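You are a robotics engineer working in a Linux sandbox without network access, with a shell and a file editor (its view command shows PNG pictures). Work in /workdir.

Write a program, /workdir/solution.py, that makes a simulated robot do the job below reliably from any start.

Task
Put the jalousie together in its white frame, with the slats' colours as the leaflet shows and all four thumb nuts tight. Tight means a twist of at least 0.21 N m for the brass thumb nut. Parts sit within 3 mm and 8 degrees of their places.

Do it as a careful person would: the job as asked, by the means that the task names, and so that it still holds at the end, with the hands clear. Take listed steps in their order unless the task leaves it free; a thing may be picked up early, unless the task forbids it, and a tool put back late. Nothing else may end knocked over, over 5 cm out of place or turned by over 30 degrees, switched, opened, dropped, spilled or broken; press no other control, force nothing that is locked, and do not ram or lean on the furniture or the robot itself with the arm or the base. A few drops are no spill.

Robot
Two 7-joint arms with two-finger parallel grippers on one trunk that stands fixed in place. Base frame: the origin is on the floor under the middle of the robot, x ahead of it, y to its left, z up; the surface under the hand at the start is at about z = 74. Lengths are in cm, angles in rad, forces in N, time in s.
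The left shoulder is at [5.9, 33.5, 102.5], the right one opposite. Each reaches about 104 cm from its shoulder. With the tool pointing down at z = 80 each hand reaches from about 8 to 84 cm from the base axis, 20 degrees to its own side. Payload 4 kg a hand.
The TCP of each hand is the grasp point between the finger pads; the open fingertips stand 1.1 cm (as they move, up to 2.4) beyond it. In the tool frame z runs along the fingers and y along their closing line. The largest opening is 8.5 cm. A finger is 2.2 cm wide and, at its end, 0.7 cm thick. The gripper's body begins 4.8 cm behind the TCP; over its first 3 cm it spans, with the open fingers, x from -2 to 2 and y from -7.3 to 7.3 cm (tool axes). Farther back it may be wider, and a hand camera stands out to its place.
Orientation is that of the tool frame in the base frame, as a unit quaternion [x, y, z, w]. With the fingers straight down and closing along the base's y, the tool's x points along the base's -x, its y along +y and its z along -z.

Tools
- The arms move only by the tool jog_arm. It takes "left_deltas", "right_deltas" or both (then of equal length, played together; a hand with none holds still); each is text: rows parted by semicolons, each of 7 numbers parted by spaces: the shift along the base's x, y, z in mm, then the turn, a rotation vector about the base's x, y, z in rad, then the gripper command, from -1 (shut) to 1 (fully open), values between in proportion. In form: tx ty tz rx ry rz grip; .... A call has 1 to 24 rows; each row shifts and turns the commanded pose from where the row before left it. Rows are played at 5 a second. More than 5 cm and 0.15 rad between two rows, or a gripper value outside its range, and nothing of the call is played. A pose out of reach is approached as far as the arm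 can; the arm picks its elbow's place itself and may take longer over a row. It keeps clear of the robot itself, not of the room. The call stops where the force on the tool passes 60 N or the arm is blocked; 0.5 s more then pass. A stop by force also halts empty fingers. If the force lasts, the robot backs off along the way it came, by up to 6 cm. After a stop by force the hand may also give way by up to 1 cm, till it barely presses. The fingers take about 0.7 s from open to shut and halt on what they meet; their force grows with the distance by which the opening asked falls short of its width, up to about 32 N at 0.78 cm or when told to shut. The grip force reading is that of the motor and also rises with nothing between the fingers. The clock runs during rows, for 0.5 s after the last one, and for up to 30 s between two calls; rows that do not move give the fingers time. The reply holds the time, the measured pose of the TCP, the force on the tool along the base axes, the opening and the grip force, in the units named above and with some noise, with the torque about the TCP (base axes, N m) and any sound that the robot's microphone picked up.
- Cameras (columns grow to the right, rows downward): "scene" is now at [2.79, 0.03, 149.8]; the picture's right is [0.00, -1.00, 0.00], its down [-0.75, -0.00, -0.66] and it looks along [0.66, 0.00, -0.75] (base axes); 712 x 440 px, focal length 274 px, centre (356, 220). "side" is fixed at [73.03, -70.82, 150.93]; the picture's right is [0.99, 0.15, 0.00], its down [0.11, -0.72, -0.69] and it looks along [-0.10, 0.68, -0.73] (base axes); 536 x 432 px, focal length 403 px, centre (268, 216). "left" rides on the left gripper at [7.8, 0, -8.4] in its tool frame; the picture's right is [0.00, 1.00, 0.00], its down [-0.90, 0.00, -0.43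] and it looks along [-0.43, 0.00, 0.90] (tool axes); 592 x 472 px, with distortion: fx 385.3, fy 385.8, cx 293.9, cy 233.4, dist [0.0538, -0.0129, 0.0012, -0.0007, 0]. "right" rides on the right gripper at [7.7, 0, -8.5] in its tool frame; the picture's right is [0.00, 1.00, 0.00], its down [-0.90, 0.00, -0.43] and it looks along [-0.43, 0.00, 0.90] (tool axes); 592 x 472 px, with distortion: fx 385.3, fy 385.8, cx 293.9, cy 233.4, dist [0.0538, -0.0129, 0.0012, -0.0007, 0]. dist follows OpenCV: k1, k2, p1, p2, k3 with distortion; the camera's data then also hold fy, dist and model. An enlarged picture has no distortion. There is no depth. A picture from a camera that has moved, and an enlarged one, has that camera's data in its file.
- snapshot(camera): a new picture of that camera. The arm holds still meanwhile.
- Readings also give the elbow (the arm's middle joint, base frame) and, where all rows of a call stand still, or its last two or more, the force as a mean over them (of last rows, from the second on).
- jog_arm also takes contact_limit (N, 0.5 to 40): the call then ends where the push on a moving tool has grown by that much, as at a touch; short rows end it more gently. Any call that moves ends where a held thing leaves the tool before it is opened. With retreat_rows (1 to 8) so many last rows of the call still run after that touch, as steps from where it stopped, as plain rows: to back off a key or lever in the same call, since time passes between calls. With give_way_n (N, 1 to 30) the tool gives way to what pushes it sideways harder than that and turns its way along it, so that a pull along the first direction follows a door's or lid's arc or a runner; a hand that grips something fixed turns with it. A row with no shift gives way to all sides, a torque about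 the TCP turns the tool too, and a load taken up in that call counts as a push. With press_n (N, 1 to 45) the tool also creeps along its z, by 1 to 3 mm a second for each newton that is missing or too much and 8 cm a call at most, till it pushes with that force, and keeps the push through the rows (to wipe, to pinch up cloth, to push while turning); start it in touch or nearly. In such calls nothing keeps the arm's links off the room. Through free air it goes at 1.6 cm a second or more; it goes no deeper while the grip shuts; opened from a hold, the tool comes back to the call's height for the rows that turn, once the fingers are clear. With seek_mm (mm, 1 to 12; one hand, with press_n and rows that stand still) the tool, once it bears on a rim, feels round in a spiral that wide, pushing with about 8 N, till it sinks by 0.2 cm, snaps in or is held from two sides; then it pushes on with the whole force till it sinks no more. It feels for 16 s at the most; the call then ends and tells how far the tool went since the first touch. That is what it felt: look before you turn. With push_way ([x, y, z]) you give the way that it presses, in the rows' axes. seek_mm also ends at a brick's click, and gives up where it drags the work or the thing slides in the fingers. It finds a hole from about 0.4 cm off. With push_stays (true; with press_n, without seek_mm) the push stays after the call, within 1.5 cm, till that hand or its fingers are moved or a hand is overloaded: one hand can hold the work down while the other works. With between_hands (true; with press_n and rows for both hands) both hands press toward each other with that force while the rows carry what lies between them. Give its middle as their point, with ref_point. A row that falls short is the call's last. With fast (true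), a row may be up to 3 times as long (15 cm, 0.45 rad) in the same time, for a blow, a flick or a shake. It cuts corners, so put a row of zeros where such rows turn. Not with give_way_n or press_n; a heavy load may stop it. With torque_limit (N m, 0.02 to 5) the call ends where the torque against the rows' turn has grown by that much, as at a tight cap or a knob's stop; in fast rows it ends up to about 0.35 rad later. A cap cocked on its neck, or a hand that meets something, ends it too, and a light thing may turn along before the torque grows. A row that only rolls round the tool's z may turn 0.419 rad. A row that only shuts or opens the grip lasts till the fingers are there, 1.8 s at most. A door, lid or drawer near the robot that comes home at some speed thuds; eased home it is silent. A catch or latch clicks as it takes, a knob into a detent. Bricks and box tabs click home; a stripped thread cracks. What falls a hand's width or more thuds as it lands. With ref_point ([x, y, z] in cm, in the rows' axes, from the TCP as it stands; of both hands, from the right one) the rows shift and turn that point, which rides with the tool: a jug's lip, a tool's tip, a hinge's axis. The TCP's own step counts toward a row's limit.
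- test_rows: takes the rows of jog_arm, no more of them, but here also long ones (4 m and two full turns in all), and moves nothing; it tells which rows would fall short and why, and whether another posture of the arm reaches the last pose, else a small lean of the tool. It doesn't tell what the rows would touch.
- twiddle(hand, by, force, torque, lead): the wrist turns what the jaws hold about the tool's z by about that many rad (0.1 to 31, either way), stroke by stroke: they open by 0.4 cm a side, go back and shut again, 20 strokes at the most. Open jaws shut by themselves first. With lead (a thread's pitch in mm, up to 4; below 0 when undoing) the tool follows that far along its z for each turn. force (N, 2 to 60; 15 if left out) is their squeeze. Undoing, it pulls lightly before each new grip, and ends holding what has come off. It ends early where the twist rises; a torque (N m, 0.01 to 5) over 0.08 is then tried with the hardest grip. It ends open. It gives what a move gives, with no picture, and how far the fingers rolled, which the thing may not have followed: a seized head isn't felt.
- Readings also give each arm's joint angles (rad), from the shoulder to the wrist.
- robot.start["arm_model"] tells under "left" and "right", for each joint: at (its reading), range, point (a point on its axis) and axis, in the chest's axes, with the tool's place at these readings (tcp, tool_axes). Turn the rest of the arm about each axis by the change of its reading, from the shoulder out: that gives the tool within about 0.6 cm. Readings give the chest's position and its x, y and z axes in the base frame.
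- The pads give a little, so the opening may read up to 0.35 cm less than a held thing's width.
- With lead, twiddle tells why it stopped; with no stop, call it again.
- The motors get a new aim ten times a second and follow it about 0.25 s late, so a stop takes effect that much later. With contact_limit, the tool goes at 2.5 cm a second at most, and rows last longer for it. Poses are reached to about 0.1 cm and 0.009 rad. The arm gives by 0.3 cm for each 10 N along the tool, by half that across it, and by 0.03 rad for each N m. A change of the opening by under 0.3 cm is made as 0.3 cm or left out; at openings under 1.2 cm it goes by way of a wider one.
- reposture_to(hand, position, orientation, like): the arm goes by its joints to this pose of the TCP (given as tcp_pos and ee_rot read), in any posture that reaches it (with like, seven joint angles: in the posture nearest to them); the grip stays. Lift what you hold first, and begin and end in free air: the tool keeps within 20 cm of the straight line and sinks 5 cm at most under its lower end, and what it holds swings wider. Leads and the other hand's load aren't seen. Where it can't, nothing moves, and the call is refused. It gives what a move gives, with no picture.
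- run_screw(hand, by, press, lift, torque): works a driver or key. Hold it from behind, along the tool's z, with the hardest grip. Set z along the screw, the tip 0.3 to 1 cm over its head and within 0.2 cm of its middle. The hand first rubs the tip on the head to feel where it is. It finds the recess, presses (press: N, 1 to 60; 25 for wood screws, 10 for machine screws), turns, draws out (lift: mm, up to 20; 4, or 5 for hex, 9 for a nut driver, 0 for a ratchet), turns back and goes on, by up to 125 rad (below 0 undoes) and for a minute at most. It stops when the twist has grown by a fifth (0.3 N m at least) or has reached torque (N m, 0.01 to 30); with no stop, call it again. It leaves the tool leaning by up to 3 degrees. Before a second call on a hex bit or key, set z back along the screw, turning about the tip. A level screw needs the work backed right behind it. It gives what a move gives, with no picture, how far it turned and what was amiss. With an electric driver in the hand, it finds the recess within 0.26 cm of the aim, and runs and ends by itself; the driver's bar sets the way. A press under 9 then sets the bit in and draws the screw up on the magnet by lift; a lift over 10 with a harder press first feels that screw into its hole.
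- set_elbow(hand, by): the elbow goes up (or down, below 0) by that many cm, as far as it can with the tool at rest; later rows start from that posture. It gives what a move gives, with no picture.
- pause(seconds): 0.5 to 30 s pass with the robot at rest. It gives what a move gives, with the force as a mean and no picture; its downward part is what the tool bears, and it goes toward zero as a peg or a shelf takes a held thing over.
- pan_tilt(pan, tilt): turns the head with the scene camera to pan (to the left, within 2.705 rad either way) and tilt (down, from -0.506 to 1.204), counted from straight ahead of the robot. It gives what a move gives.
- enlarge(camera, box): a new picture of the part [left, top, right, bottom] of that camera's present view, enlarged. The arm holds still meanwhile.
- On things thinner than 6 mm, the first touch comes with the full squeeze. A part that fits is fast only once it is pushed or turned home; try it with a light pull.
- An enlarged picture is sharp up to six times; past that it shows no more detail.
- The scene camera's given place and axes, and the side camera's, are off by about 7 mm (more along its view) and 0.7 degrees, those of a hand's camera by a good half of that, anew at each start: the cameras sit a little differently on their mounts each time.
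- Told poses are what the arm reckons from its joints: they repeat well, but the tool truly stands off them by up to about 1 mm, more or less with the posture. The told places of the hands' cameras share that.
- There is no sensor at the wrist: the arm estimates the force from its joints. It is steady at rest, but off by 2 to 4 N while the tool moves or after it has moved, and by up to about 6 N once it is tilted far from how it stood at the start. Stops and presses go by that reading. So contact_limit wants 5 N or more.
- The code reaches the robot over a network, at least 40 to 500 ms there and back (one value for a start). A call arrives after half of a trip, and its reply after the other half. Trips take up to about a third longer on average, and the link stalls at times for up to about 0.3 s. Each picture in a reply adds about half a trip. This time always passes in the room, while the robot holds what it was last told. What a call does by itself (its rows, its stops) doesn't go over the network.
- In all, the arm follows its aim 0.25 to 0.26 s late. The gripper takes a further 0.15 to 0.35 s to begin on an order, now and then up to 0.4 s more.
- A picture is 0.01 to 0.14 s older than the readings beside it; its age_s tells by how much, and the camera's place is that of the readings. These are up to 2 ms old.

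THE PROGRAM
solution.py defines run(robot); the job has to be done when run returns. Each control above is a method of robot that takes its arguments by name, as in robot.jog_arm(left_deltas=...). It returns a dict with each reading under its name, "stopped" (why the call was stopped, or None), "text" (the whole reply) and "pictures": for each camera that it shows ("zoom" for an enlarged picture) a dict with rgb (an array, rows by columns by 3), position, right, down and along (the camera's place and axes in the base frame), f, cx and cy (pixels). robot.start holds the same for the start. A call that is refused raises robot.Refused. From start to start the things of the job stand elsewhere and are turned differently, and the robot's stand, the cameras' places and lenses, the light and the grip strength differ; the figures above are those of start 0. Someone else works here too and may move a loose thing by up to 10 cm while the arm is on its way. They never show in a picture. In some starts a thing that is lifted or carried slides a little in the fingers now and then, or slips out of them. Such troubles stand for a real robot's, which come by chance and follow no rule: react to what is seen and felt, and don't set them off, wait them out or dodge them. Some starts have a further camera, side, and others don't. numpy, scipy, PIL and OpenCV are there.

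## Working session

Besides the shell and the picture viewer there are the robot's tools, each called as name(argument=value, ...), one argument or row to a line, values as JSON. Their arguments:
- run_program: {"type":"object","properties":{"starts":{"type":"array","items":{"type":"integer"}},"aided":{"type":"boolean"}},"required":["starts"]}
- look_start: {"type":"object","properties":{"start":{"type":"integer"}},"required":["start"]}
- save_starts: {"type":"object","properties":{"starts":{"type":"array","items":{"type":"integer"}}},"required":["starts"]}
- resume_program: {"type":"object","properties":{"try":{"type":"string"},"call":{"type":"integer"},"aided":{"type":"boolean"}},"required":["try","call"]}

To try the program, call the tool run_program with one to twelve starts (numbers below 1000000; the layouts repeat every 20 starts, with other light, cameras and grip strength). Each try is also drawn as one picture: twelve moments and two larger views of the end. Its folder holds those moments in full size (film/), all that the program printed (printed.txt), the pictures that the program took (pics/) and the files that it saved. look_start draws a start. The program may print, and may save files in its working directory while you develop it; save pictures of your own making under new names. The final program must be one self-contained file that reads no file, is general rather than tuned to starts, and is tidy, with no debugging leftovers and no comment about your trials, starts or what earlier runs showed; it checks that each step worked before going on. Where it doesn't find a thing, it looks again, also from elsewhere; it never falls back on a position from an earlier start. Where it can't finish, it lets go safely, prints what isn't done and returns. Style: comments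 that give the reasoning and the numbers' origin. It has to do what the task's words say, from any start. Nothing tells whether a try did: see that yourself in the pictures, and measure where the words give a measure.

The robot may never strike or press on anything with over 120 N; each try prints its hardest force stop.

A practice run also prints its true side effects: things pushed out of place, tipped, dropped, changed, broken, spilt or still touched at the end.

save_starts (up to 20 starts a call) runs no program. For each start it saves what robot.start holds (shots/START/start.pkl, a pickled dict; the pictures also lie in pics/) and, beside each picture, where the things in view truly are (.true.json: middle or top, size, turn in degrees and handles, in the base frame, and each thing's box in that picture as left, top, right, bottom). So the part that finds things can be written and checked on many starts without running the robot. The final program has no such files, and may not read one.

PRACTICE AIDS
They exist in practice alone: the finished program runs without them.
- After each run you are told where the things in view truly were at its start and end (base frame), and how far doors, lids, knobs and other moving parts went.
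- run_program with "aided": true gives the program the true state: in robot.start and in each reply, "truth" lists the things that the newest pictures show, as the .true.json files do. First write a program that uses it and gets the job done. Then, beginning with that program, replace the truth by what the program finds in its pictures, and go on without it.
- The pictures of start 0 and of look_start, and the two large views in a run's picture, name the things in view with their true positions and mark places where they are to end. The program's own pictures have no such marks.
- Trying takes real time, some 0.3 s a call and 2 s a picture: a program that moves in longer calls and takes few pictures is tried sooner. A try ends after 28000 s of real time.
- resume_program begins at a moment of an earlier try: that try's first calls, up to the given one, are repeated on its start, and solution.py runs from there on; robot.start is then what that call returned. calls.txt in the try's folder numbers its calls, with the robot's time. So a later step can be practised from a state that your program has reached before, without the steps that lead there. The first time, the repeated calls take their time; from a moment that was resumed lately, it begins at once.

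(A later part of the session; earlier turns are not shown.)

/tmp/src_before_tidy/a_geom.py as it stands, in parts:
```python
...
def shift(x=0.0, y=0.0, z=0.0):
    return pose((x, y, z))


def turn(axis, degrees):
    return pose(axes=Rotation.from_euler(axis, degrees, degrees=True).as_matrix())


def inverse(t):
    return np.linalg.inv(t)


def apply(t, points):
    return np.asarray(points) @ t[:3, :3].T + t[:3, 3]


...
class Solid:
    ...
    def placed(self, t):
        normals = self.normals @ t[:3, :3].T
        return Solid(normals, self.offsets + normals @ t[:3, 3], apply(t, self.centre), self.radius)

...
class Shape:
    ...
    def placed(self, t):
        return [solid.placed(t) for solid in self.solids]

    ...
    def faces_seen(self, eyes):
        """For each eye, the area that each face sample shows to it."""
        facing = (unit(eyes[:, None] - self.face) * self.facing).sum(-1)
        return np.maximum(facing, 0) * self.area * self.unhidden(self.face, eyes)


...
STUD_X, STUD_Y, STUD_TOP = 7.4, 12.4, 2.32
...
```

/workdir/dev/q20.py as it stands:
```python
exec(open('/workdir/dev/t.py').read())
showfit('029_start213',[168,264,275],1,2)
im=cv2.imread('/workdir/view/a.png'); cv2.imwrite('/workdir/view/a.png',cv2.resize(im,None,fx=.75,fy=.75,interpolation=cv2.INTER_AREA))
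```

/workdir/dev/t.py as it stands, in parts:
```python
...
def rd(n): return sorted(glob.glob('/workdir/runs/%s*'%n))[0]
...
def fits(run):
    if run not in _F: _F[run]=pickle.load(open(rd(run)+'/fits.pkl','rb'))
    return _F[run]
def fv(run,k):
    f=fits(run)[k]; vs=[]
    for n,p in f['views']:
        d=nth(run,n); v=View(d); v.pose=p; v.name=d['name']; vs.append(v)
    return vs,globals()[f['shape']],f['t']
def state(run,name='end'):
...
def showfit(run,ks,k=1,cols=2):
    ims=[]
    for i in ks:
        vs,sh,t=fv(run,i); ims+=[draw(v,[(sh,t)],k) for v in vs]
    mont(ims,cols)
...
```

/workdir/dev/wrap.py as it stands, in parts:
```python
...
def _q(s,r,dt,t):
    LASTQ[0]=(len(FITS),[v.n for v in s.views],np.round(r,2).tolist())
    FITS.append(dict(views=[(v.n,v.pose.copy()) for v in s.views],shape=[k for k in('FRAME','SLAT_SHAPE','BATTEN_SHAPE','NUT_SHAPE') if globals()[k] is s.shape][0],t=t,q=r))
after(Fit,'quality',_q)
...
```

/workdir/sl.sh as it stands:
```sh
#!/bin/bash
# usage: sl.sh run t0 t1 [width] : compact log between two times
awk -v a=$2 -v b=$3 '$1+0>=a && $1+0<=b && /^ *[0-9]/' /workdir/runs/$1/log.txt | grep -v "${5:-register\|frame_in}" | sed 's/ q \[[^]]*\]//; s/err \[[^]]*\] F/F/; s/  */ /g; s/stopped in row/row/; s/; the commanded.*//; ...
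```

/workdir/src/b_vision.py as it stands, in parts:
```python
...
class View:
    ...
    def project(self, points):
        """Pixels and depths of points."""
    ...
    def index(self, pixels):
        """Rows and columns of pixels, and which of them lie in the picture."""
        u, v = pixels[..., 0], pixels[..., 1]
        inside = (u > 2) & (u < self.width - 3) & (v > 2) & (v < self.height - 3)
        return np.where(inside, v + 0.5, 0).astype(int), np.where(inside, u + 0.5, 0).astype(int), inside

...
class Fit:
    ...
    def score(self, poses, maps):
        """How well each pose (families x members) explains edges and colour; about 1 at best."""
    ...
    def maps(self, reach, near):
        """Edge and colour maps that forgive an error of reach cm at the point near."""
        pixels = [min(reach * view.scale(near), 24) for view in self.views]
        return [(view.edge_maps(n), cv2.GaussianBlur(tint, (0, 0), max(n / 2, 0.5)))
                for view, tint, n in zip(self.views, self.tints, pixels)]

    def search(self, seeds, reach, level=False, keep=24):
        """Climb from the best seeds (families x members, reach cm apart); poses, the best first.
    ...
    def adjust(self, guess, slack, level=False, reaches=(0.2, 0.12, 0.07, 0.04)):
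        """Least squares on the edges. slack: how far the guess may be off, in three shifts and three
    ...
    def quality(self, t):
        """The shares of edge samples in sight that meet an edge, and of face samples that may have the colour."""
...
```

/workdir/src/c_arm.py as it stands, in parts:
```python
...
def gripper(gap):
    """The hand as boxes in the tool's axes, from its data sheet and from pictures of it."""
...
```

View /workdir/view/a.png

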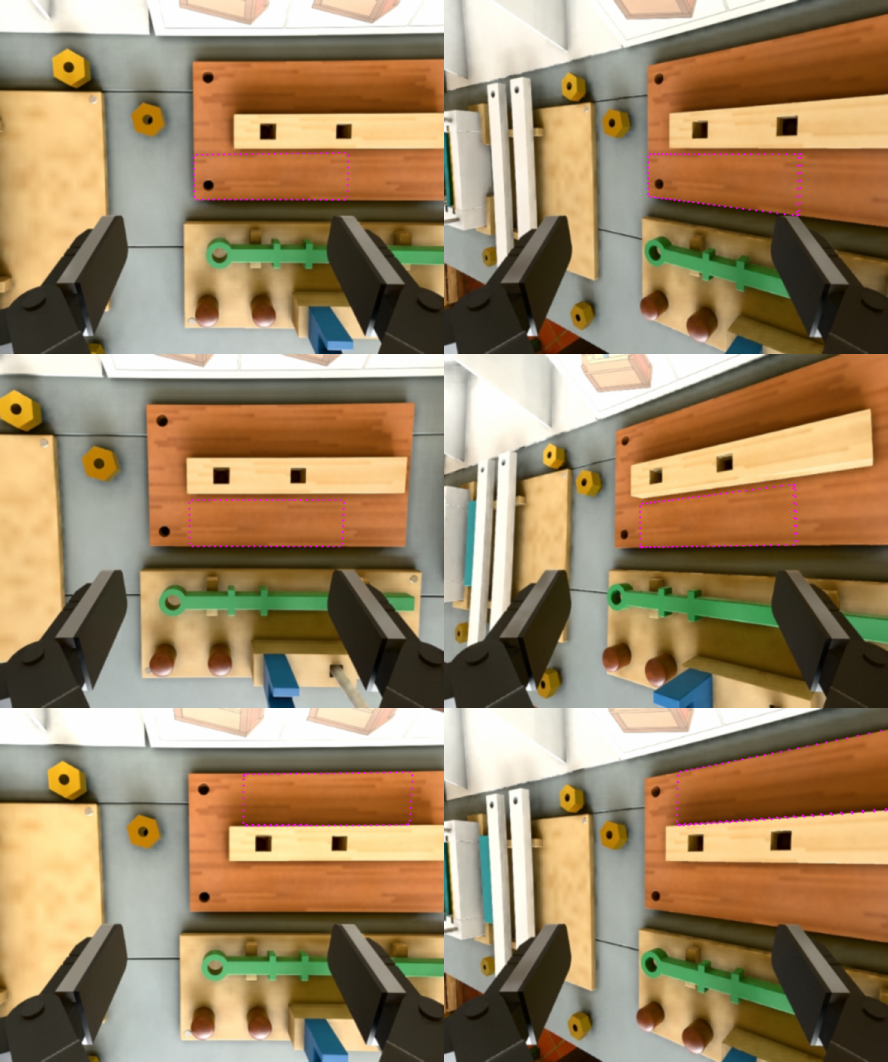

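```bash
cd /workdir && export OMP_NUM_THREADS=1 OPENBLAS_NUM_THREADS=1 && cat > dev/q21.py <<'E'
exec(open('/workdir/dev/t.py').read())
from multiprocessing import Pool
def one(run):
    out=[]
    try: F=fits(run)
    except Exception: return out
    ks=[k for k,f in enumerate(F) if f['shape'] in('SLAT_SHAPE','NUT_SHAPE') and f['q'][0]>0.85 and f['q'][1]>0.9]
    seen=set()
    for k in ks[::max(1,len(ks)//25)]:
        try: vs,sh,t=fv(run,k)
        except Exception: continue
        for v in vs:
            if v.name in seen: continue
            seen.add(v.name)
            a=sh.faces_seen(apply(inverse(t),v.eye)[None])[0]>0
            rows,cols,ins=v.index(v.project(apply(t,sh.face[a]))[0])
            c=v.image[rows[ins],cols[ins]]+4
            y=(c[:,2]<0.55*c[:,0])&(c[:,1]<1.05*c[:,0])&(c[:,0]>30)
            if y.sum()>10 and y.mean()>.5:
                gr=c[y,1]/c[y,0]; out.append((run,k,F[k]['shape'],v.name,*np.percentile(gr,[10,50,90]),np.median(c[y,0])))
    return out
runs=[os.path.basename(d) for d in sorted(glob.glob('/workdir/runs/0[12]*'))]
R=sum(Pool(2).map(one,runs),[])
for s in('SLAT_SHAPE','NUT_SHAPE'):
    A=np.array([r[4:] for r in R if r[2]==s]); print(s,len(A)); print(np.percentile(A,[0,1,5,50,95,100],axis=0))
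for r in sorted(R,key=lambda r:r[5])[:8]: print(r)
for k in (168,275):
    vs,sh,t=fv('029_start213',k)
    for v in vs:
        a=sh.faces_seen(apply(inverse(t),v.eye)[None])[0]>0
        rows,cols,ins=v.index(v.project(apply(t,sh.face[a]))[0]); c=v.image[rows[ins],cols[ins]]+4; print(np.median(c,0),np.percentile(c[:,1]/c[:,0],[10,50,90]))
E
time python dev/q21.py
```

```text
SLAT_SHAPE 274
[[  0.34   0.66   0.75  49.82]
 [  0.6    0.68   0.76  84.25]
 [  0.67   0.69   0.76 105.57]
 [  0.75   0.77   0.8  181.45]
 [  0.82   0.84   0.87 258.2 ]
 [  1.     1.     1.   258.72]]
NUT_SHAPE 384
[[  0.59   0.63   0.7   62.05]
 [  0.61   0.64   0.71  76.99]
 [  0.62   0.64   0.73  84.32]
 [  0.67   0.73   0.81 117.4 ]
 [  0.73   0.8    0.86 160.93]
 [  0.78   0.83   0.91 220.49]]
('016_start19', 156, 'NUT_SHAPE', '812_zoom.png', np.float64(0.6096043467521668), np.float64(0.629543274641037), np.float64(0.7917476892471313), np.float32(127.32512))
('016_start6', 132, 'NUT_SHAPE', '971_right.png', np.float64(0.5915200233459472), np.float64(0.6322212219238281), np.float64(0.7607779026031494), np.float32(117.85054))
('016_start19', 181, 'NUT_SHAPE', '879_zoom.png', np.float64(0.609500253200531), np.float64(0.6362356245517731), np.float64(0.7885380029678345), np.float32(127.16466))
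('014_start19', 56, 'NUT_SHAPE', '171_zoom.png', np.float64(0.6283385396003723), np.float64(0.6366314589977264), np.float64(0.7673641502857208), np.float32(138.79825))
('016_start19', 139, 'NUT_SHAPE', '763_zoom.png', np.float64(0.6104257524013519), np.float64(0.6369057297706604), np.float64(0.78812495470047), np.float32(126.11717))
('016_start19', 193, 'NUT_SHAPE', '912_zoom.png', np.float64(0.6107042789459228), np.float64(0.6371184587478638), np.float64(0.7884808242321014), np.float32(127.16679))
('016_start19', 76, 'NUT_SHAPE', '142_zoom.png', np.float64(0.6255491733551025), np.float64(0.6373404562473297), np.float64(0.7633260369300843), np.float32(139.25366))
('016_start19', 121, 'NUT_SHAPE', '712_zoom.png', np.float64(0.6084325850009918), np.float64(0.6373440325260162), np.float64(0.7893615901470185), np.float32(127.372444))
[190.54 113.46  58.67] [0.58 0.6  0.62]
[179.38 104.76  52.16] [0.56 0.59 0.61]
[164.31  92.79  34.24] [0.54 0.57 0.61]
[139.03  79.49  33.79] [0.53 0.57 0.65]
real	0m17.530s
user	0m22.419s
sys	0m1.575s
```

```bash
cd /workdir && ./sl.sh 029_start213 720 3000 130 | grep -E "detect|blobs|TROUBLE|STEP|best_of|seat|INJ" | awk '/STEP 9/{f=1} f' | cut -c1-125 | head -60; sed -n 276,298p src/f_job.py
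```

```text
1035.5 STEP 9 the far batten call 531
1041.5 blobs nut 140 [[48.0, -42.0, 75.0], [50.0, -20.0, 75.0], [70.0, -48.0, 75.0], [74.0, -41.0, 75.0], [68.0, -54.0, 75.0]
1041.5 detect nut [48.51 -42.3 73.87][-1.4 -0.6 -35.9] (384, [140], [0.96, 1.0]) 2.1s TRUE [48.1, -41.9, 74.9] yaw 115.0 tilt
1041.5 detect nut [47.21 -41.07 76.7 ][-0. 0. 85.1] (385, [140], [0.85, 1.0]) 1.9s TRUE [48.1, -41.9, 74.9] yaw 115.0 tilt 0 
1041.5 detect nut [50.6 -20.21 74.86][-0. 0. 134.6] (386, [140], [0.96, 1.0]) 1.7s TRUE [50.5, -20.1, 74.9] yaw 45.0 tilt 0 e
1041.5 detect nut [50.03 -19.97 75.21][-0.3 -0.5 74.8] (388, [140], [0.26, 0.92]) 1.6s TRUE [50.5, -20.1, 74.9] yaw 45.0 tilt
1041.5 detect nut None (390, [140], [0.96, 1.0]) 1.8s 
1041.5 detect nut [70.96 -48.35 73.66][-1. 0.3 134. ] (391, [140], [0.83, 1.0]) 2.0s TRUE [70.0, -47.7, 74.9] yaw 164.0 tilt 
1056.7 detect batten [62.05 -26.95 76.24][0.3 -0. 0. ] (392, [141], [1.0, 1.0]) 0.5s TRUE [62.2, -27.0, 76.3] yaw 0.0 tilt 0 
1068.4 INJECT placed [0.38 -17.12 0.95][30.3 -0.1 -4.1]
1077.6 blobs nut 145 [[48.0, -42.0, 75.0], [70.0, -48.0, 75.0], [50.0, -20.0, 75.0], [74.0, -42.0, 75.0], [67.0, -54.0, 75.0]
1077.6 detect nut [48.33 -42.13 74.86][0. 0. 144.2] (395, [145], [0.99, 1.0]) 1.8s TRUE [48.1, -41.9, 74.9] yaw 115.0 tilt 0 
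1077.6 detect nut [47.47 -41.32 75.56][0.8 0.6 24.9] (397, [145], [0.22, 0.82]) 1.9s TRUE [48.1, -41.9, 74.9] yaw 115.0 tilt 
1077.6 detect nut [47.23 -41.08 76.69][0. 0. 25.2] (398, [145], [0.88, 1.0]) 1.9s TRUE [48.1, -41.9, 74.9] yaw 115.0 tilt 0 e
1077.6 detect nut [70.69 -48.17 73.94][-1.3 -0. 134.3] (399, [145], [0.88, 1.0]) 1.8s TRUE [70.0, -47.7, 74.9] yaw 164.0 tilt
1077.6 detect nut None (401, [145], [0.91, 1.0]) 1.6s 
1077.6 detect nut None (402, [145], [0.61, 0.85]) 1.8s 
1077.6 detect nut [73.93 -41.26 74.86][-0. -0. 1.2] (403, [145], [0.93, 1.0]) 1.8s TRUE [74.2, -41.4, 74.9] yaw -29.0 tilt 0 
1077.6 blobs batten 146 [[59.0, -22.0, 77.0]]
1096.8 detect batten [64.35 -22.79 75.72][-2. -2.6 172.5] (424, [147, 148], [0.99, 0.99]) 12.3s TRUE [64.5, -22.8, 75.7] yaw 
1113.9 detect batten [64.23 -22.74 75.71][2. 2.5 -7.5] (425, [149], [1.0, 1.0]) 0.5s TRUE [64.5, -22.8, 75.7] yaw -8.0 tilt 3
1149.4 detect batten [48.23 16.98 74.46][-0. -0. 89.9] (446, [150, 151], [0.96, 0.98]) 5.9s TRUE [48.4, 16.9, 74.5] yaw 90.0 
1165.8 detect batten [48.19 16.98 74.47][-0. -0. 89.8] (447, [152], [1.0, 1.0]) 0.6s TRUE [48.4, 16.9, 74.5] yaw 90.0 tilt 0 
1190.5 best_of batten [71.21 -5.37 79.75][0. -1.4 90.4] (453, [155, 156], [0.63, 1.0]) 0.3s TRUE [71.5, -5.4, 79.5] yaw 90.0 
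1190.5 seat off 1.22
1200.7 best_of batten None (456, [157, 158], [0.49, 1.0]) 0.3s 
1200.7 TROUBLE the batten isn't to be seen in its place
1206.8 blobs nut 162 [[48.0, -42.0, 75.0], [51.0, -20.0, 75.0], [70.0, -48.0, 75.0], [75.0, -42.0, 75.0], [67.0, -55.0, 75.0]
1206.8 detect nut [47.92 -41.73 74.86][0. 0. 144.8] (459, [162], [0.9, 1.0]) 1.4s TRUE [48.1, -41.9, 74.9] yaw 115.0 tilt 0 e
1206.8 detect nut None (461, [162], [0.9, 1.0]) 1.5s 
1206.8 detect nut [50.22 -20.04 74.86][0. 0. -165.2] (462, [162], [0.99, 1.0]) 1.9s TRUE [50.5, -20.1, 74.9] yaw 45.0 tilt 0 
1206.8 detect nut [49.61 -19.79 76.66][0. 0. -44.9] (463, [162], [0.97, 1.0]) 2.0s TRUE [50.5, -20.1, 74.9] yaw 45.0 tilt 0 e
1206.8 detect nut [70.91 -48.33 73.71][-1.2 0.1 133.9] (464, [162], [0.89, 1.0]) 1.7s TRUE [70.0, -47.7, 74.9] yaw 164.0 tilt
1206.8 detect nut [69.01 -47.04 76.51][0. 0. -46.5] (465, [162], [0.93, 1.0]) 1.7s TRUE [70.0, -47.7, 74.9] yaw 164.0 tilt 0 
1206.8 detect nut [73.86 -41.22 74.86][-0. -0. 1.2] (466, [162], [0.94, 1.0]) 1.9s TRUE [74.2, -41.4, 74.9] yaw -29.0 tilt 0 
1206.8 blobs batten 163 []
1206.8 blobs batten 164 [[48.0, -1.0, 76.0], [49.0, 12.0, 76.0]]
1226.5 detect batten None (479, [165, 166], [0.36, 1.0]) 11.2s 
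1242.0 detect batten None (491, [167, 168], [0.36, 1.0]) 12.0s 
1260.2 blobs batten 169 [[48.0, 13.0, 76.0], [49.0, 30.0, 76.0]]
1266.2 detect batten None (504, [170, 171], [0.32, 0.99]) 12.5s 
1283.2 detect batten None (515, [172, 173], [0.31, 0.98]) 12.9s 
1301.4 blobs batten 174 [[50.0, -46.0, 76.0], [60.0, -46.0, 76.0]]
1305.8 detect batten None (528, [175, 176], [0.36, 1.0]) 12.6s 
1322.5 detect batten None (543, [177, 178], [0.3, 1.0]) 12.6s 
1343.0 blobs batten 179 [[52.0, 1.0, 76.0]]
1347.2 detect batten None (555, [180, 181], [0.28, 0.95]) 12.0s 
1369.3 blobs batten 182 [[74.0, 11.0, 77.0], [54.0, 16.0, 76.0], [75.0, -23.0, 76.0], [50.0, -6.0, 76.0]]
1381.6 detect batten None (571, [183, 184], [0.38, 0.98]) 13.1s 
1399.5 detect batten None (587, [185, 186], [0.39, 1.0]) 12.8s 
1414.4 blobs batten 187 [[74.0, 25.0, 76.0], [65.0, 35.0, 76.0], [52.0, 20.0, 76.0]]
1419.9 detect batten None (600, [188, 189], [0.36, 1.0]) 14.9s 
1439.5 detect batten None (615, [190, 191], [0.52, 1.0]) 14.1s 
1460.8 blobs batten 192 [[51.0, -13.0, 76.0], [64.0, -46.0, 76.0], [74.0, -47.0, 76.0], [75.0, -25.0, 76.0], [49.0, -38.0, 76
1465.6 detect batten None (626, [193, 194], [0.25, 0.93]) 11.1s 
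1481.0 detect batten None (645, [195, 196], [0.25, 1.0]) 11.6s 
1481.0 TROUBLE a loose batten isn't to be found
1497.2 blobs nut 200 [[48.0, -42.0, 75.0], [50.0, -20.0, 75.0], [70.0, -48.0, 75.0], [74.0, -41.0, 75.0], [67.0, -54.0, 75.0]
1497.2 detect nut [47.99 -41.79 74.86][0. 0. 144.8] (648, [200], [0.9, 1.0]) 1.4s TRUE [48.1, -41.9, 74.9] yaw 115.0 tilt 0 e
1497.2 detect nut [47.47 -41.3 75.58][0.2 0.8 -34.7] (650, [200], [0.44, 0.98]) 1.2s TRUE [48.1, -41.9, 74.9] yaw 115.0 tilt 
        # In its guides a bar can only hang too high, at one end or both.
        hangs = [[seat @ shift(z=z) @ turn("y", a) for z in np.arange(0, 3.3, 0.15)] for a in np.arange(-14, 15)]
        part.pose = self.best_of(part, views, np.array(hangs), (0.02, 0.02, 0.2, 0.1, 1.5, 0.1))
        part.sure = part.pose is not None
        if not part.sure:
            part.last_place = seat[:3, 3]
            raise Trouble("the %s isn't to be seen in its place" % part.kind.name)
        off = apply(part.pose, part.kind.shape.corners) - apply(seat, part.kind.shape.corners)
        return max(apart(part.pose, seat)[0], np.linalg.norm(off, axis=1).max() - 0.15)     # ends are seen less well

    def push_home(self, arm, part, seat):
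        """Press a bar that hangs in its guides down with the shut fingertips, toward its higher end.

        Tells how far over its place the bar then stands there, by touch.
        """
        half, _, top = part.kind.shape.corners.max(0)
        local, out = inverse(seat) @ part.pose, seat[:3, 2]
        along = np.clip(local[2, 0] * 30, -0.6, 0.6) * half
        hands = [attitude(yaw, lean, roll) @ back(fingertip(0))
                 for yaw in (0, 180) for lean in (15, 30, 45) for roll in (0, 12, -12, 24, -24, 35, -35)]
        tools = np.array([[seat @ shift(along, 0, top - apply(t, gripper(0).corners)[:, 2].min()) @ t] for t in hands])
        best = self.cheapest(arm, tools, np.zeros(len(tools)), Grip(None, 0, 0), self.solids(part))[1]
        if best is None:
```

```bash
cd /workdir && cat > dev/q20.py <<'E'
exec(open('/workdir/dev/t.py').read())
showfit('029_start213',[453,456],1,2)
im=cv2.imread('/workdir/view/a.png'); cv2.imwrite('/workdir/view/a.png',cv2.resize(im,None,fx=.75,fy=.75,interpolation=cv2.INTER_AREA))
E
python dev/q20.py; ./sl.sh 029_start213 1170 1202 170
```

```text
1172.9 feel right short 0.04 F [-0.2 0. 0.1] 
1174.1 held right gap 2.81 40.6 TRUE [48.3, 16.9, 74.5] yaw 90.0 tilt 0 err [-0.09 0.08 -0.03]
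1175.5 feel right short -0.03 F [-0.1 -0.5 -0.8] TRUE [48.3, 17.0, 75.8] yaw 90.0 tilt 0 err [0. 0.08 -0.06]
1180.1 gauge [-0.19 -0.05 -0.02 -0.01 1.13 -0.05] (450, [153, 154], [0.94, 0.99]) TRUE [71.2, -5.5, 82.8] yaw 90.0 tilt 4 err [-0.19 0.07 -0.01]
1186.4 feel right short 0.06 F [-3.1 -0.1 0.6] TRUE [71.5, -5.4, 80.2] yaw 90.0 tilt 5 err [-0.18 0.01 -0.08]
1190.5 best_of batten [71.21 -5.37 79.75][0. -1.4 90.4] (453, [155, 156], [0.63, 1.0]) 0.3s TRUE [71.5, -5.4, 79.5] yaw 90.0 tilt 12 err [-0.29 0.03 0.25]
1190.5 seat off 1.22
1197.7 STOP row 10 (right hand): touch
1197.7 feel right short 1.18 F [-1.2 -0.5 2.8] 
1200.7 pushed home, felt 0.98
1200.7 best_of batten None (456, [157, 158], [0.49, 1.0]) 0.3s 
1200.7 TROUBLE the batten isn't to be seen in its place
```

View /workdir/view/a.png

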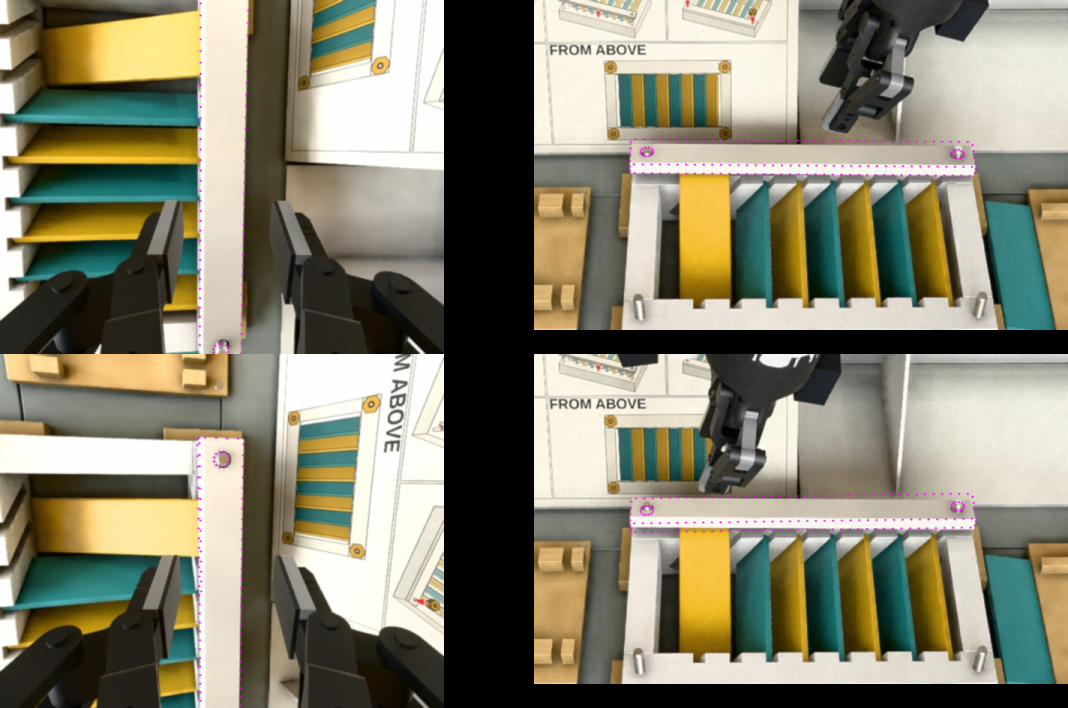

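```bash
cd /workdir && grep -h "best_of batten" runs/0[12]*/log.txt | sed 's/.*\], \[\([0-9.]*\), \([0-9.]*\)\]).*/\1/' | sort -n | tr '\n' ' '; echo; grep -h "best_of slat" runs/0[12]*/log.txt | sed 's/.*\], \[\([0-9.]*\), \([0-9.]*\)\]).*/\1/' | sort -n | head -20| tr '\n' ' '; echo; grep -h "best_of nut" runs/0[12]*/log.txt | sed 's/.*\], \[\([0-9.]*\), \([0-9.]*\)\]).*/\1/' | sort -n | head -20| tr '\n' ' '; echo;  grep -h "detect slat \[.*\[[0-9]*, [0-9]*\], \[.*TRUE" runs/0[12]*/log.txt | sed 's/.*\], \[\([0-9.]*\), \([0-9.]*\)\]).*/\1/' | sort -n | head -20| tr '\n' ' '; echo; grep -h "detect batten \[.*\[[0-9]*, [0-9]*\], \[.*TRUE" runs/0[12]*/log.txt | sed 's/.*\], \[\([0-9.]*\), \([0-9.]*\)\]).*/\1/' | sort -n | head -20| tr '\n' ' '; sed -n 100,200p src/a_geom.py
```

```text
0.49 0.59 0.6 0.62 0.63 0.64 0.67 0.68 0.72 0.74 0.74 0.74 0.75 0.75 0.76 0.76 0.76 0.77 0.77 0.77 0.77 0.78 0.79 0.81 0.82 0.83 0.83 0.83 0.85 0.85 0.86 0.86 0.86 0.87 0.87 0.87 0.87 0.88 0.91 0.92 0.93 0.93 0.93 0.94 0.95 0.95 0.96 0.97 0.98 0.99 0.99 0.99 0.99 0.99 0.99 0.99 1.0 1.0 1.0 1.0 
0.36 0.37 0.45 0.65 0.66 0.66 0.67 0.68 0.68 0.68 0.69 0.7 0.7 0.73 0.73 0.74 0.74 0.75 0.75 0.75 
0.62 0.72 0.78 0.8 0.84 0.86 0.86 0.88 0.88 0.88 0.89 0.89 0.89 0.89 0.89 0.89 0.9 0.9 0.9 0.9 
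0.62 0.62 0.63 0.63 0.64 0.64 0.64 0.64 0.64 0.64 0.64 0.65 0.65 0.66 0.66 0.66 0.67 0.67 0.67 0.67 
0.66 0.68 0.7 0.7 0.72 0.81 0.88 0.88 0.88 0.88 0.88 0.88 0.89 0.89 0.89 0.89 0.89 0.89 0.89 0.9     """An upright prism (outline, bottom, top) from three ranges."""
    return np.array([(x[0], y[0]), (x[1], y[0]), (x[1], y[1]), (x[0], y[1])], float), min(z), max(z)


def rod(sides, radius, z, at=(0, 0)):
    around = np.arange(sides) * 2 * np.pi / sides
    return radius * np.c_[np.cos(around), np.sin(around)] + at, min(z), max(z)


def ring(radius, centre, facing):
    """The rim of a round hole or stud, as marks (from, to, the normal of the face they lie in)."""
    corners = np.c_[rod(12, radius * 1.035, (0, 0))[0], np.zeros(12)] + centre   # 1 / cos 15 deg
    return [(a, b, facing * UP) for a, b in zip(corners, np.roll(corners, -1, 0))]


class Solid:
    """A convex body: the planes that bound it (normal . x <= offset) and a ball around it."""

    def __init__(self, normals, offsets, centre, radius):
        self.normals, self.offsets, self.centre, self.radius = normals, offsets, centre, radius

    def placed(self, t):
        normals = self.normals @ t[:3, :3].T
        return Solid(normals, self.offsets + normals @ t[:3, 3], apply(t, self.centre), self.radius)

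    def distance(self, points):
        """Never more than the true distance; below zero inside."""
        return (points @ self.normals.T - self.offsets).max(-1)

    def entry(self, origin, way, shrink=0.0):
        """The multiple of way at which a ray from origin enters the body; inf if it misses."""
        room = self.offsets - shrink - origin @ self.normals.T
        rate = way @ self.normals.T
        cross = room / np.where(np.abs(rate) < 1e-9, 1e-9, rate)
        first = np.where(rate <= -1e-9, cross, 0).max(-1)
        last = np.where(rate > -1e-9, cross, np.inf).min(-1)
        return np.where(first < last, first, np.inf)


class Shape:
    """A thing made of prisms, with sample points on its edges and faces, gap apart."""

    def __init__(self, prisms, marks=(), gap=0.5, drawn=True):
        self.solids, self.corners, lines, patches = [], np.empty((0, 3)), [], []
        for outline, bottom, top in prisms:
            low, high = (np.c_[outline, np.full(len(outline), z)] for z in (bottom, top))
            corners = np.vstack([low, high])
            centre = corners.mean(0)
            out = unit(np.cross(np.roll(low, -1, 0) - low, UP))
            out *= np.sign(out[0] @ (low[0] - centre))
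            solid = Solid(np.vstack([out, UP, -UP]), np.r_[(out * low).sum(1), top, -bottom],
                          centre, np.linalg.norm(corners - centre, axis=1).max())
            self.solids.append(solid)
            self.corners = np.vstack([self.corners, corners])
            for i in range(len(outline)):
                j = (i + 1) % len(outline)
                if drawn:       # the uprights of a round prism show only where they outline it
                    lines += [(low[i], low[j], out[i], -UP, True), (high[i], high[j], out[i], UP, True),
                              (low[i], high[i], out[i], out[i - 1], len(outline) <= 6)]
                grid = itertools.product(spread(0, 1, 1.5 * gap / np.linalg.norm(low[j] - low[i])),
                                         spread(0, top - bottom, 1.5 * gap))
                patches.append(([low[i] + s * (low[j] - low[i]) + h * UP for s, h in grid], out[i],
                                np.linalg.norm(low[j] - low[i]) * (top - bottom)))
            grid = np.array(list(itertools.product(*(spread(c.min(), c.max(), 1.5 * gap) for c in outline.T))))
            grid = grid[((grid @ out[:, :2].T) < solid.offsets[:-2]).all(1)]
            area = cv2.contourArea(outline.astype(np.float32))
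            patches += [(np.c_[grid, np.full(len(grid), z)], n, area) for z, n in ((bottom, -UP), (top, UP))]
        lines += [(np.array(a, float), np.array(b, float), n, n, True) for a, b, n in marks]
        samples = []
        for a, b, one, other, sharp in lines:
            along = spread(0, 1, gap / np.linalg.norm(b - a))
            samples += [(a + s * (b - a), (b - a) / len(along), one, other, sharp) for s in along]
        if samples:
            self.edge, self.piece, self.one, self.other, self.sharp = map(np.array, zip(*samples))
        self.face, self.facing, self.area = map(np.array, zip(*(
            (p, n, area / len(points)) for points, n, area in patches for p in points)))
        self.skin = np.vstack([self.corners, self.face] + ([self.edge] if drawn else []))

    def placed(self, t):
        return [solid.placed(t) for solid in self.solids]

    def unhidden(self, points, eyes):
        """For each eye, the points that the thing's own bulk doesn't hide."""
        free = np.ones((len(eyes), len(points)), bool)
        for solid in self.solids if len(self.solids) > 1 else ():
            free &= solid.entry(points, eyes[:, None] - points, shrink=0.02) > 1
        return free

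    def edges_seen(self, eyes):
        way = unit(eyes[:, None] - self.edge)
        one, other = (way * self.one).sum(-1), (way * self.other).sum(-1)
        # An edge between two faces is skipped where one of them is a mere sliver (under 7 deg).
        outline = (one > 0) != (other > 0)
        return (outline | (self.sharp & (np.minimum(one, other) > 0.12))) & self.unhidden(self.edge, eyes)

    def faces_seen(self, eyes):
        """For each eye, the area that each face sample shows to it."""
        facing = (unit(eyes[:, None] - self.face) * self.facing).sum(-1)
        return np.maximum(facing, 0) * self.area * self.unhidden(self.face, eyes)
```

```bash
cd /workdir && export OMP_NUM_THREADS=1 OPENBLAS_NUM_THREADS=1 && grep -H "best_of" runs/0[12]*/log.txt | awk '{ if (match($0,/\], \[0\.[0-9]+, /)) { q=substr($0,RSTART+4,RLENGTH-6); if (q+0<0.66) print } }' | sed 's/runs.//; s/.log.txt//; s/  */ /g' | cut -c1-175; sed -n 201,264p src/a_geom.py
```

```text
017_start20: 811.8 best_of slat [73.85 3.46 76.38][35.1 -0.3 -0.2] (115, [100, 101], [0.65, 1.0]) 0.2s TRUE [74.1, 3.5, 76.3] yaw 90.0 tilt 35 err [-0.25 -0.04 0.08]
017_start39: 390.8 best_of slat None (90, [50, 51], [0.45, 0.93]) 0.3s 
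017_start39: 597.5 best_of slat None (115, [72, 73], [0.36, 0.88]) 0.3s 
017_start39: 688.2 best_of slat None (125, [83, 84], [0.37, 0.91]) 0.2s 
024_start52:2029.4 best_of nut [66.5 1.87 80.15][ 0.1 0.1 -3.1] (286, [154, 155], [0.62, 0.94]) 0.2s TRUE [66.7, 2.0, 80.2] yaw 26.0 tilt 0 err [-0.2 -0.13 -0.05]
025_start12: 470.0 best_of batten [ 81.43 -10.53 78.85][ 0.2 -0.1 90.5] (112, [73, 74], [0.62, 1.0]) 0.3s TRUE [81.4, -10.6, 78.8] yaw 90.0 tilt 0 err [0.03 0.07 0.05]
029_start213:1190.5 best_of batten [71.21 -5.37 79.75][ 0. -1.4 90.4] (453, [155, 156], [0.63, 1.0]) 0.3s TRUE [71.5, -5.4, 79.5] yaw 90.0 tilt 12 err [-0.29 0.03 0.25]
029_start213:1200.7 best_of batten None (456, [157, 158], [0.49, 1.0]) 0.3s 
029_start213:1532.5 best_of batten [71.31 -5.34 80.37][ 0.1 -2.5 90.3] (661, [204, 205], [0.6, 1.0]) 0.3s TRUE [71.5, -5.4, 80.4] yaw 90.0 tilt 3 err [-0.19 0.06 -0.03]
029_start213:1655.5 best_of batten [71.34 -5.39 80.5 ][ 0.1 -2.3 90.2] (717, [226, 227], [0.59, 1.0]) 0.3s TRUE [71.5, -5.5, 80.4] yaw 90.0 tilt 3 err [-0.16 0.11 0.1 ]
029_start214: 976.0 best_of batten [ 66.38 -10.35 78.78][ 0. 0.1 90.2] (324, [120, 121], [0.64, 1.0]) 0.4s TRUE [66.4, -10.5, 78.8] yaw 90.0 tilt 0 err [-0.02 0.15 -0.02]
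class Bored(Shape):
    """A shape with a bore along z. The rim at its far end, seen through it, tells much about the tilt."""

    def __init__(self, prisms, radius, half_length, gap):
        super().__init__(prisms, [m for e in SIGNS for m in ring(radius, (0, 0, e * half_length), e)], gap)
        self.radius, self.rims = radius, np.linalg.norm(self.edge[:, :2], axis=1) < 1.1 * radius

    def edges_seen(self, eyes):
        way = eyes[:, None] - self.edge
        at_near_end = self.edge + way * (-2 * self.edge[:, 2] / (way[..., 2] + 1e-9))[..., None]
        through = (np.linalg.norm(at_near_end[..., :2], axis=-1) < self.radius) & (way[..., 2] * self.edge[:, 2] < 0)
        return super().edges_seen(eyes) | (self.rims & through)


# The kit's dimensions, measured in hand-camera pictures. The frame's origin is the middle of its
# top face; x runs along the slats (away from the robot), y along the battens (to the left).
FRAME_HEIGHT = 4.28
SLOT_LEAN = 35                                  # from upright; the slots run down to the left
SLOT_MOUTHS = [-10.8 + 2.7 * k for k in range(8)]   # from the right, the leaflet's order of work
STUD_X, STUD_Y, STUD_TOP = 7.4, 12.4, 2.32


def frame_marks():
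    """The frame's clear edges: the rims of its top, the slots and the studs' ends."""
    marks, run = [], np.tan(np.radians(SLOT_LEAN))
    for s in SIGNS:
        marks += [((s * 8.8, -11, 0), (s * 8.8, 11, 0), UP),
                  ((-5.5, s * 13.7, -0.08), (5.5, s * 13.7, -0.08), UP),
                  ((-5.5, s * 11.5, -0.08), (5.5, s * 11.5, -0.08), UP)]
        for y in SLOT_MOUTHS:
            marks += [((s * 6.73, y - 0.25, 0), (s * 6.73, y + 0.25, 0), UP),
                      ((s * 5.85, y + 0.7, 0), (s * 5.85, y + 2.0, 0), UP)]
            for side in (y - 0.44, y + 0.44):
                marks += [((s * 6.0, side, 0), (s * 6.6, side, 0), UP),
                          ((s * 5.85, side + 0.6 * run, -0.6), (s * 5.85, side + 2.2 * run, -2.2), (-s, 0, 0))]
        for e in SIGNS:
            marks += ring(0.32, (s * STUD_X, e * STUD_Y, STUD_TOP), 1)
    return marks


FRAME_PRISMS = [prism for s in SIGNS for prism in (
    box((s * 5.85, s * 8.8), (-13.7, 13.7), (-FRAME_HEIGHT, 0)),
    box((-5.85, 5.85), (s * 11.5, s * 13.7), (-FRAME_HEIGHT, -0.08)),
    *(rod(8, 0.42, (0, STUD_TOP), (s * STUD_X, e * STUD_Y)) for e in SIGNS))]
FRAME = Shape(FRAME_PRISMS, frame_marks(), gap=0.3, drawn=False)
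FRAME_OUTLINE = Shape(FRAME_PRISMS, [m for m in frame_marks() if abs(m[1][0] - m[0][0]) + abs(m[1][1] - m[0][1]) > 1.2
                                     and m[0][2] > -0.1], gap=1.5, drawn=False)
# Slat and batten: x is the length, z the width of a slat and the thickness of a batten.
SLAT_SHAPE = Shape([box((-6.6, 6.6), (-0.3, 0.3), (-2.0, 2.0))], gap=0.5)
BATTEN_SHAPE = Shape([box((-13.7, 13.7), (-1.4, 1.4), (-0.5, 0.5))],
                     [m for s in SIGNS for e in SIGNS for m in ring(0.5, (s * STUD_Y, 0, e * 0.5), e)], gap=0.7)
# A nut is a hexagon (2.5 across its flats, which face y) on a round collar; z is its axis.
NUT_SHAPE = Bored([rod(6, 1.443, (-0.2, 0.9)), rod(12, 0.85, (-0.9, -0.2))], 0.44, 0.9, gap=0.3)

# The wooden fixtures are mere obstacles: the frame's corner brackets, the slats' rack and the
# battens' tray, each from the point of the table under the middle of what it holds.
BRACKETS = Shape([prism for s in SIGNS for e in SIGNS for prism in (
    box((s * 3.9, s * 10.2), (e * 13.7, e * 15.1), (0, 1.3)),
    box((s * 8.8, s * 10.2), (e * 9.8, e * 13.7), (0, 1.3)))], gap=9, drawn=False)
RACK = Shape([box((-7.5, 7.5), (-11, 11), (0, 0.8))]
             + [box((s * 4.0, s * 5.5), (-10.9, 10.9), (0.8, 2.0)) for s in SIGNS], gap=9, drawn=False)
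TRAY = Shape([box((-9.9, 9.9), (-13.5, 5.4), (0, 0.8))]
             + [box((s * 6.5, s * 7.5), (-5.1, 5.1), (0.8, 1.8)) for s in SIGNS], gap=9, drawn=False)
IN_RACK, ON_TRAY = 2.8, 2.3     # height of a waiting slat's and batten's middle over the table
```

```bash
cd /workdir && export OMP_NUM_THREADS=1 OPENBLAS_NUM_THREADS=1 && cat > dev/q22.py <<'E'
exec(open('/workdir/dev/t.py').read())
import re
from multiprocessing import Pool
def one(run):
    out=[]
    try: j=state(run,'end'); fits(run)
    except Exception: return out
    step=0; ks={}
    for l in open(rd(run)+'/log.txt'):
        m=re.search(r'STEP (\d+)',l)
        if m: step=int(m[1])
        m=re.search(r'best_of (\w+) .* \((\d+), \[\d+, \d+\]',l)
        if m and step in(3,8,9,10): ks[step]=int(m[2])
    for step,k in ks.items():
        try: vs,sh,t=fv(run,k)
        except Exception: continue
        arm=j.left if 'left' in vs[0].name else j.right
        vs[0].blind=gripper(4).placed(vs[0].told@inverse(arm.camera))
        for q in j.battens+j.nuts: q.pose=None
        for side in(1,-1):
            if step==10 and side==1: continue
            there=(step==9 and side==1) or step==10
            seat=j.frame@shift(side*STUD_X,0,.5)@turn('z',90); row=[]
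            for use in (vs,vs[1:]):
                fit=j.fit(j.battens[0],use)
                poses=np.array([[seat @ shift(z=z) @ turn("y", a) for z in np.arange(0, 3.3, 0.15)] for a in np.arange(-14, 15)])
                s=fit.score(poses,fit.maps(.1,seat[:3,3])); f=fit.adjust(poses.reshape(-1,4,4)[s.argmax()],(0.02, 0.02, 0.2, 0.1, 1.5, 0.1),reaches=(0.12, 0.07, 0.04))
                row+=[*fit.quality(f),(inverse(seat)@f)[2,3]]
            out.append((run,step,side,there,row))
    return out
runs=[os.path.basename(d) for d in sorted(glob.glob('/workdir/runs/0[12]*')) if os.path.basename(d)>'016']
R=sum(Pool(2).map(one,runs),[])
for there in(True,False):
  for side in(1,-1):
    A=np.array([r[4] for r in R if r[3]==there and r[2]==side]); print(there,side,len(A)); print(np.percentile(A,[0,10,50,90,100],axis=0))
E
time python dev/q22.py
```

```text
True 1 25
[[ 0.57  0.99 -0.06  0.44  1.   -0.06]
 [ 0.64  1.   -0.02  0.82  1.   -0.  ]
 [ 0.9   1.    0.08  0.97  1.    0.09]
 [ 0.99  1.    0.25  1.    1.    0.29]
 [ 1.    1.    1.76  1.    1.    1.78]]
True -1 22
[[ 0.52  0.99  0.01  0.59  0.99 -0.05]
 [ 0.72  1.    0.04  0.68  1.   -0.02]
 [ 0.82  1.    0.07  0.8   1.    0.11]
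 [ 0.98  1.    0.22  1.    1.    0.3 ]
 [ 0.99  1.    0.48  1.    1.    0.41]]
False 1 26
[[ 0.15  0.66 -0.12  0.13  0.56 -0.08]
 [ 0.2   0.75 -0.02  0.25  0.66 -0.  ]
 [ 0.3   0.82  0.26  0.35  0.85  2.76]
 [ 0.42  0.95  3.18  0.45  0.96  3.19]
 [ 0.54  0.96  3.25  0.6   0.97  3.22]]
False -1 51
[[ 0.03  0.54 -0.32  0.04  0.6  -0.4 ]
 [ 0.08  0.67 -0.22  0.07  0.69 -0.24]
 [ 0.14  0.88 -0.07  0.16  0.88 -0.08]
 [ 0.25  0.99  0.02  0.3   1.    0.03]
 [ 0.5   1.    0.1   0.59  1.    0.17]]
real	0m33.533s
user	0m57.431s
sys	0m1.906s
```

```bash
cd /workdir && export OMP_NUM_THREADS=1 OPENBLAS_NUM_THREADS=1 && (python dev/q10.py 02 027_start210 027_start211 027_start216 027_start219 028_start210 028_start211 029_start213 029_start214 2>&1 | tail -12) ; cat dev/ed.py; ls runs | tr '\n' ' '
```

```text
start213 slat 168 [ 64.1 -15.   76.3] 35 [53.29 -1.09 54.5   1.09  0.59  1.  ]
start213 slat 198 [ 64.2 -22.4  74.9] 71 [8.63 0.19 8.49 0.19 0.81 1.  ]
start213 slat 275 [ 64.2 -22.4  74.9] 71 [17.61  1.46 15.34  1.47  0.84  1.  ]
start213 slat 370 [65.  22.9 76.3] 90 [-1.61 -0.2  -1.69 -0.2   0.99  1.  ]
start213 batten 739 [71.5 -5.5 80.4] 3 [ 4.67 -0.06  4.79 -0.06  0.7   0.99]
start214 slat 69 [ 59.5 -26.6  76. ] 0 [ 2.   -0.08  2.02 -0.08  0.95  1.  ]
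start214 slat 122 [60.2 11.4 76.8] 0 [ 0.   -0.03 51.43  0.94  0.61  0.99]
start214 slat 149 [ 59.4 -27.2  74.9] 71 [-3.01 -0.1  -2.97 -0.1   0.95  1.  ]
start214 slat 216 [ 59.4 -27.2  74.9] 71 [-2.8  -0.13 -3.15 -0.14  0.96  0.99]
start214 batten 365 [44.1 -9.8 74.5] 180 [-180.     -0.02 -180.     -0.08    0.95    0.96]
start214 batten 396 [ 44.1 -10.5  74.5] 180 [-180.     -0.03 -180.     -0.08    0.89    0.97]
57 [58.31  0.27 62.21  0.57  0.88  0.97] 5.419384533898873
def sub(f,a,b):
    f='/workdir/src/'+f; import glob; f=glob.glob(f+'*')[0]
    s=open(f).read(); assert s.count(a)==1,(f,s.count(a),a); open(f,'w').write(s.replace(a,b))
002_start19 003_start1 004_start1 005_start1 006_start1 007_start1 008_start1 009_start1 010_start0 010_start10 010_start19 011_start1 012_start0 012_start1 012_start19 013_start0 013_start1 013_start19 014_start0 014_start1 014_start19 015_start0 015_start1 015_start19 016_start0 016_start10 016_start12 016_start14 016_start19 016_start6 017_start20 017_start32 017_start39 018_start21 018_start28 018_start29 018_start31 019_start21 020_start21 021_start21 022_start21 023_start21 024_start40 024_start45 024_start52 024_start59 025_start12 025_start19 026_start101 026_start104 026_start109 026_start114 027_start203 027_start208 027_start210 027_start211 027_start216 027_start219 028_start210 028_start211 029_start213 029_start214 
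```

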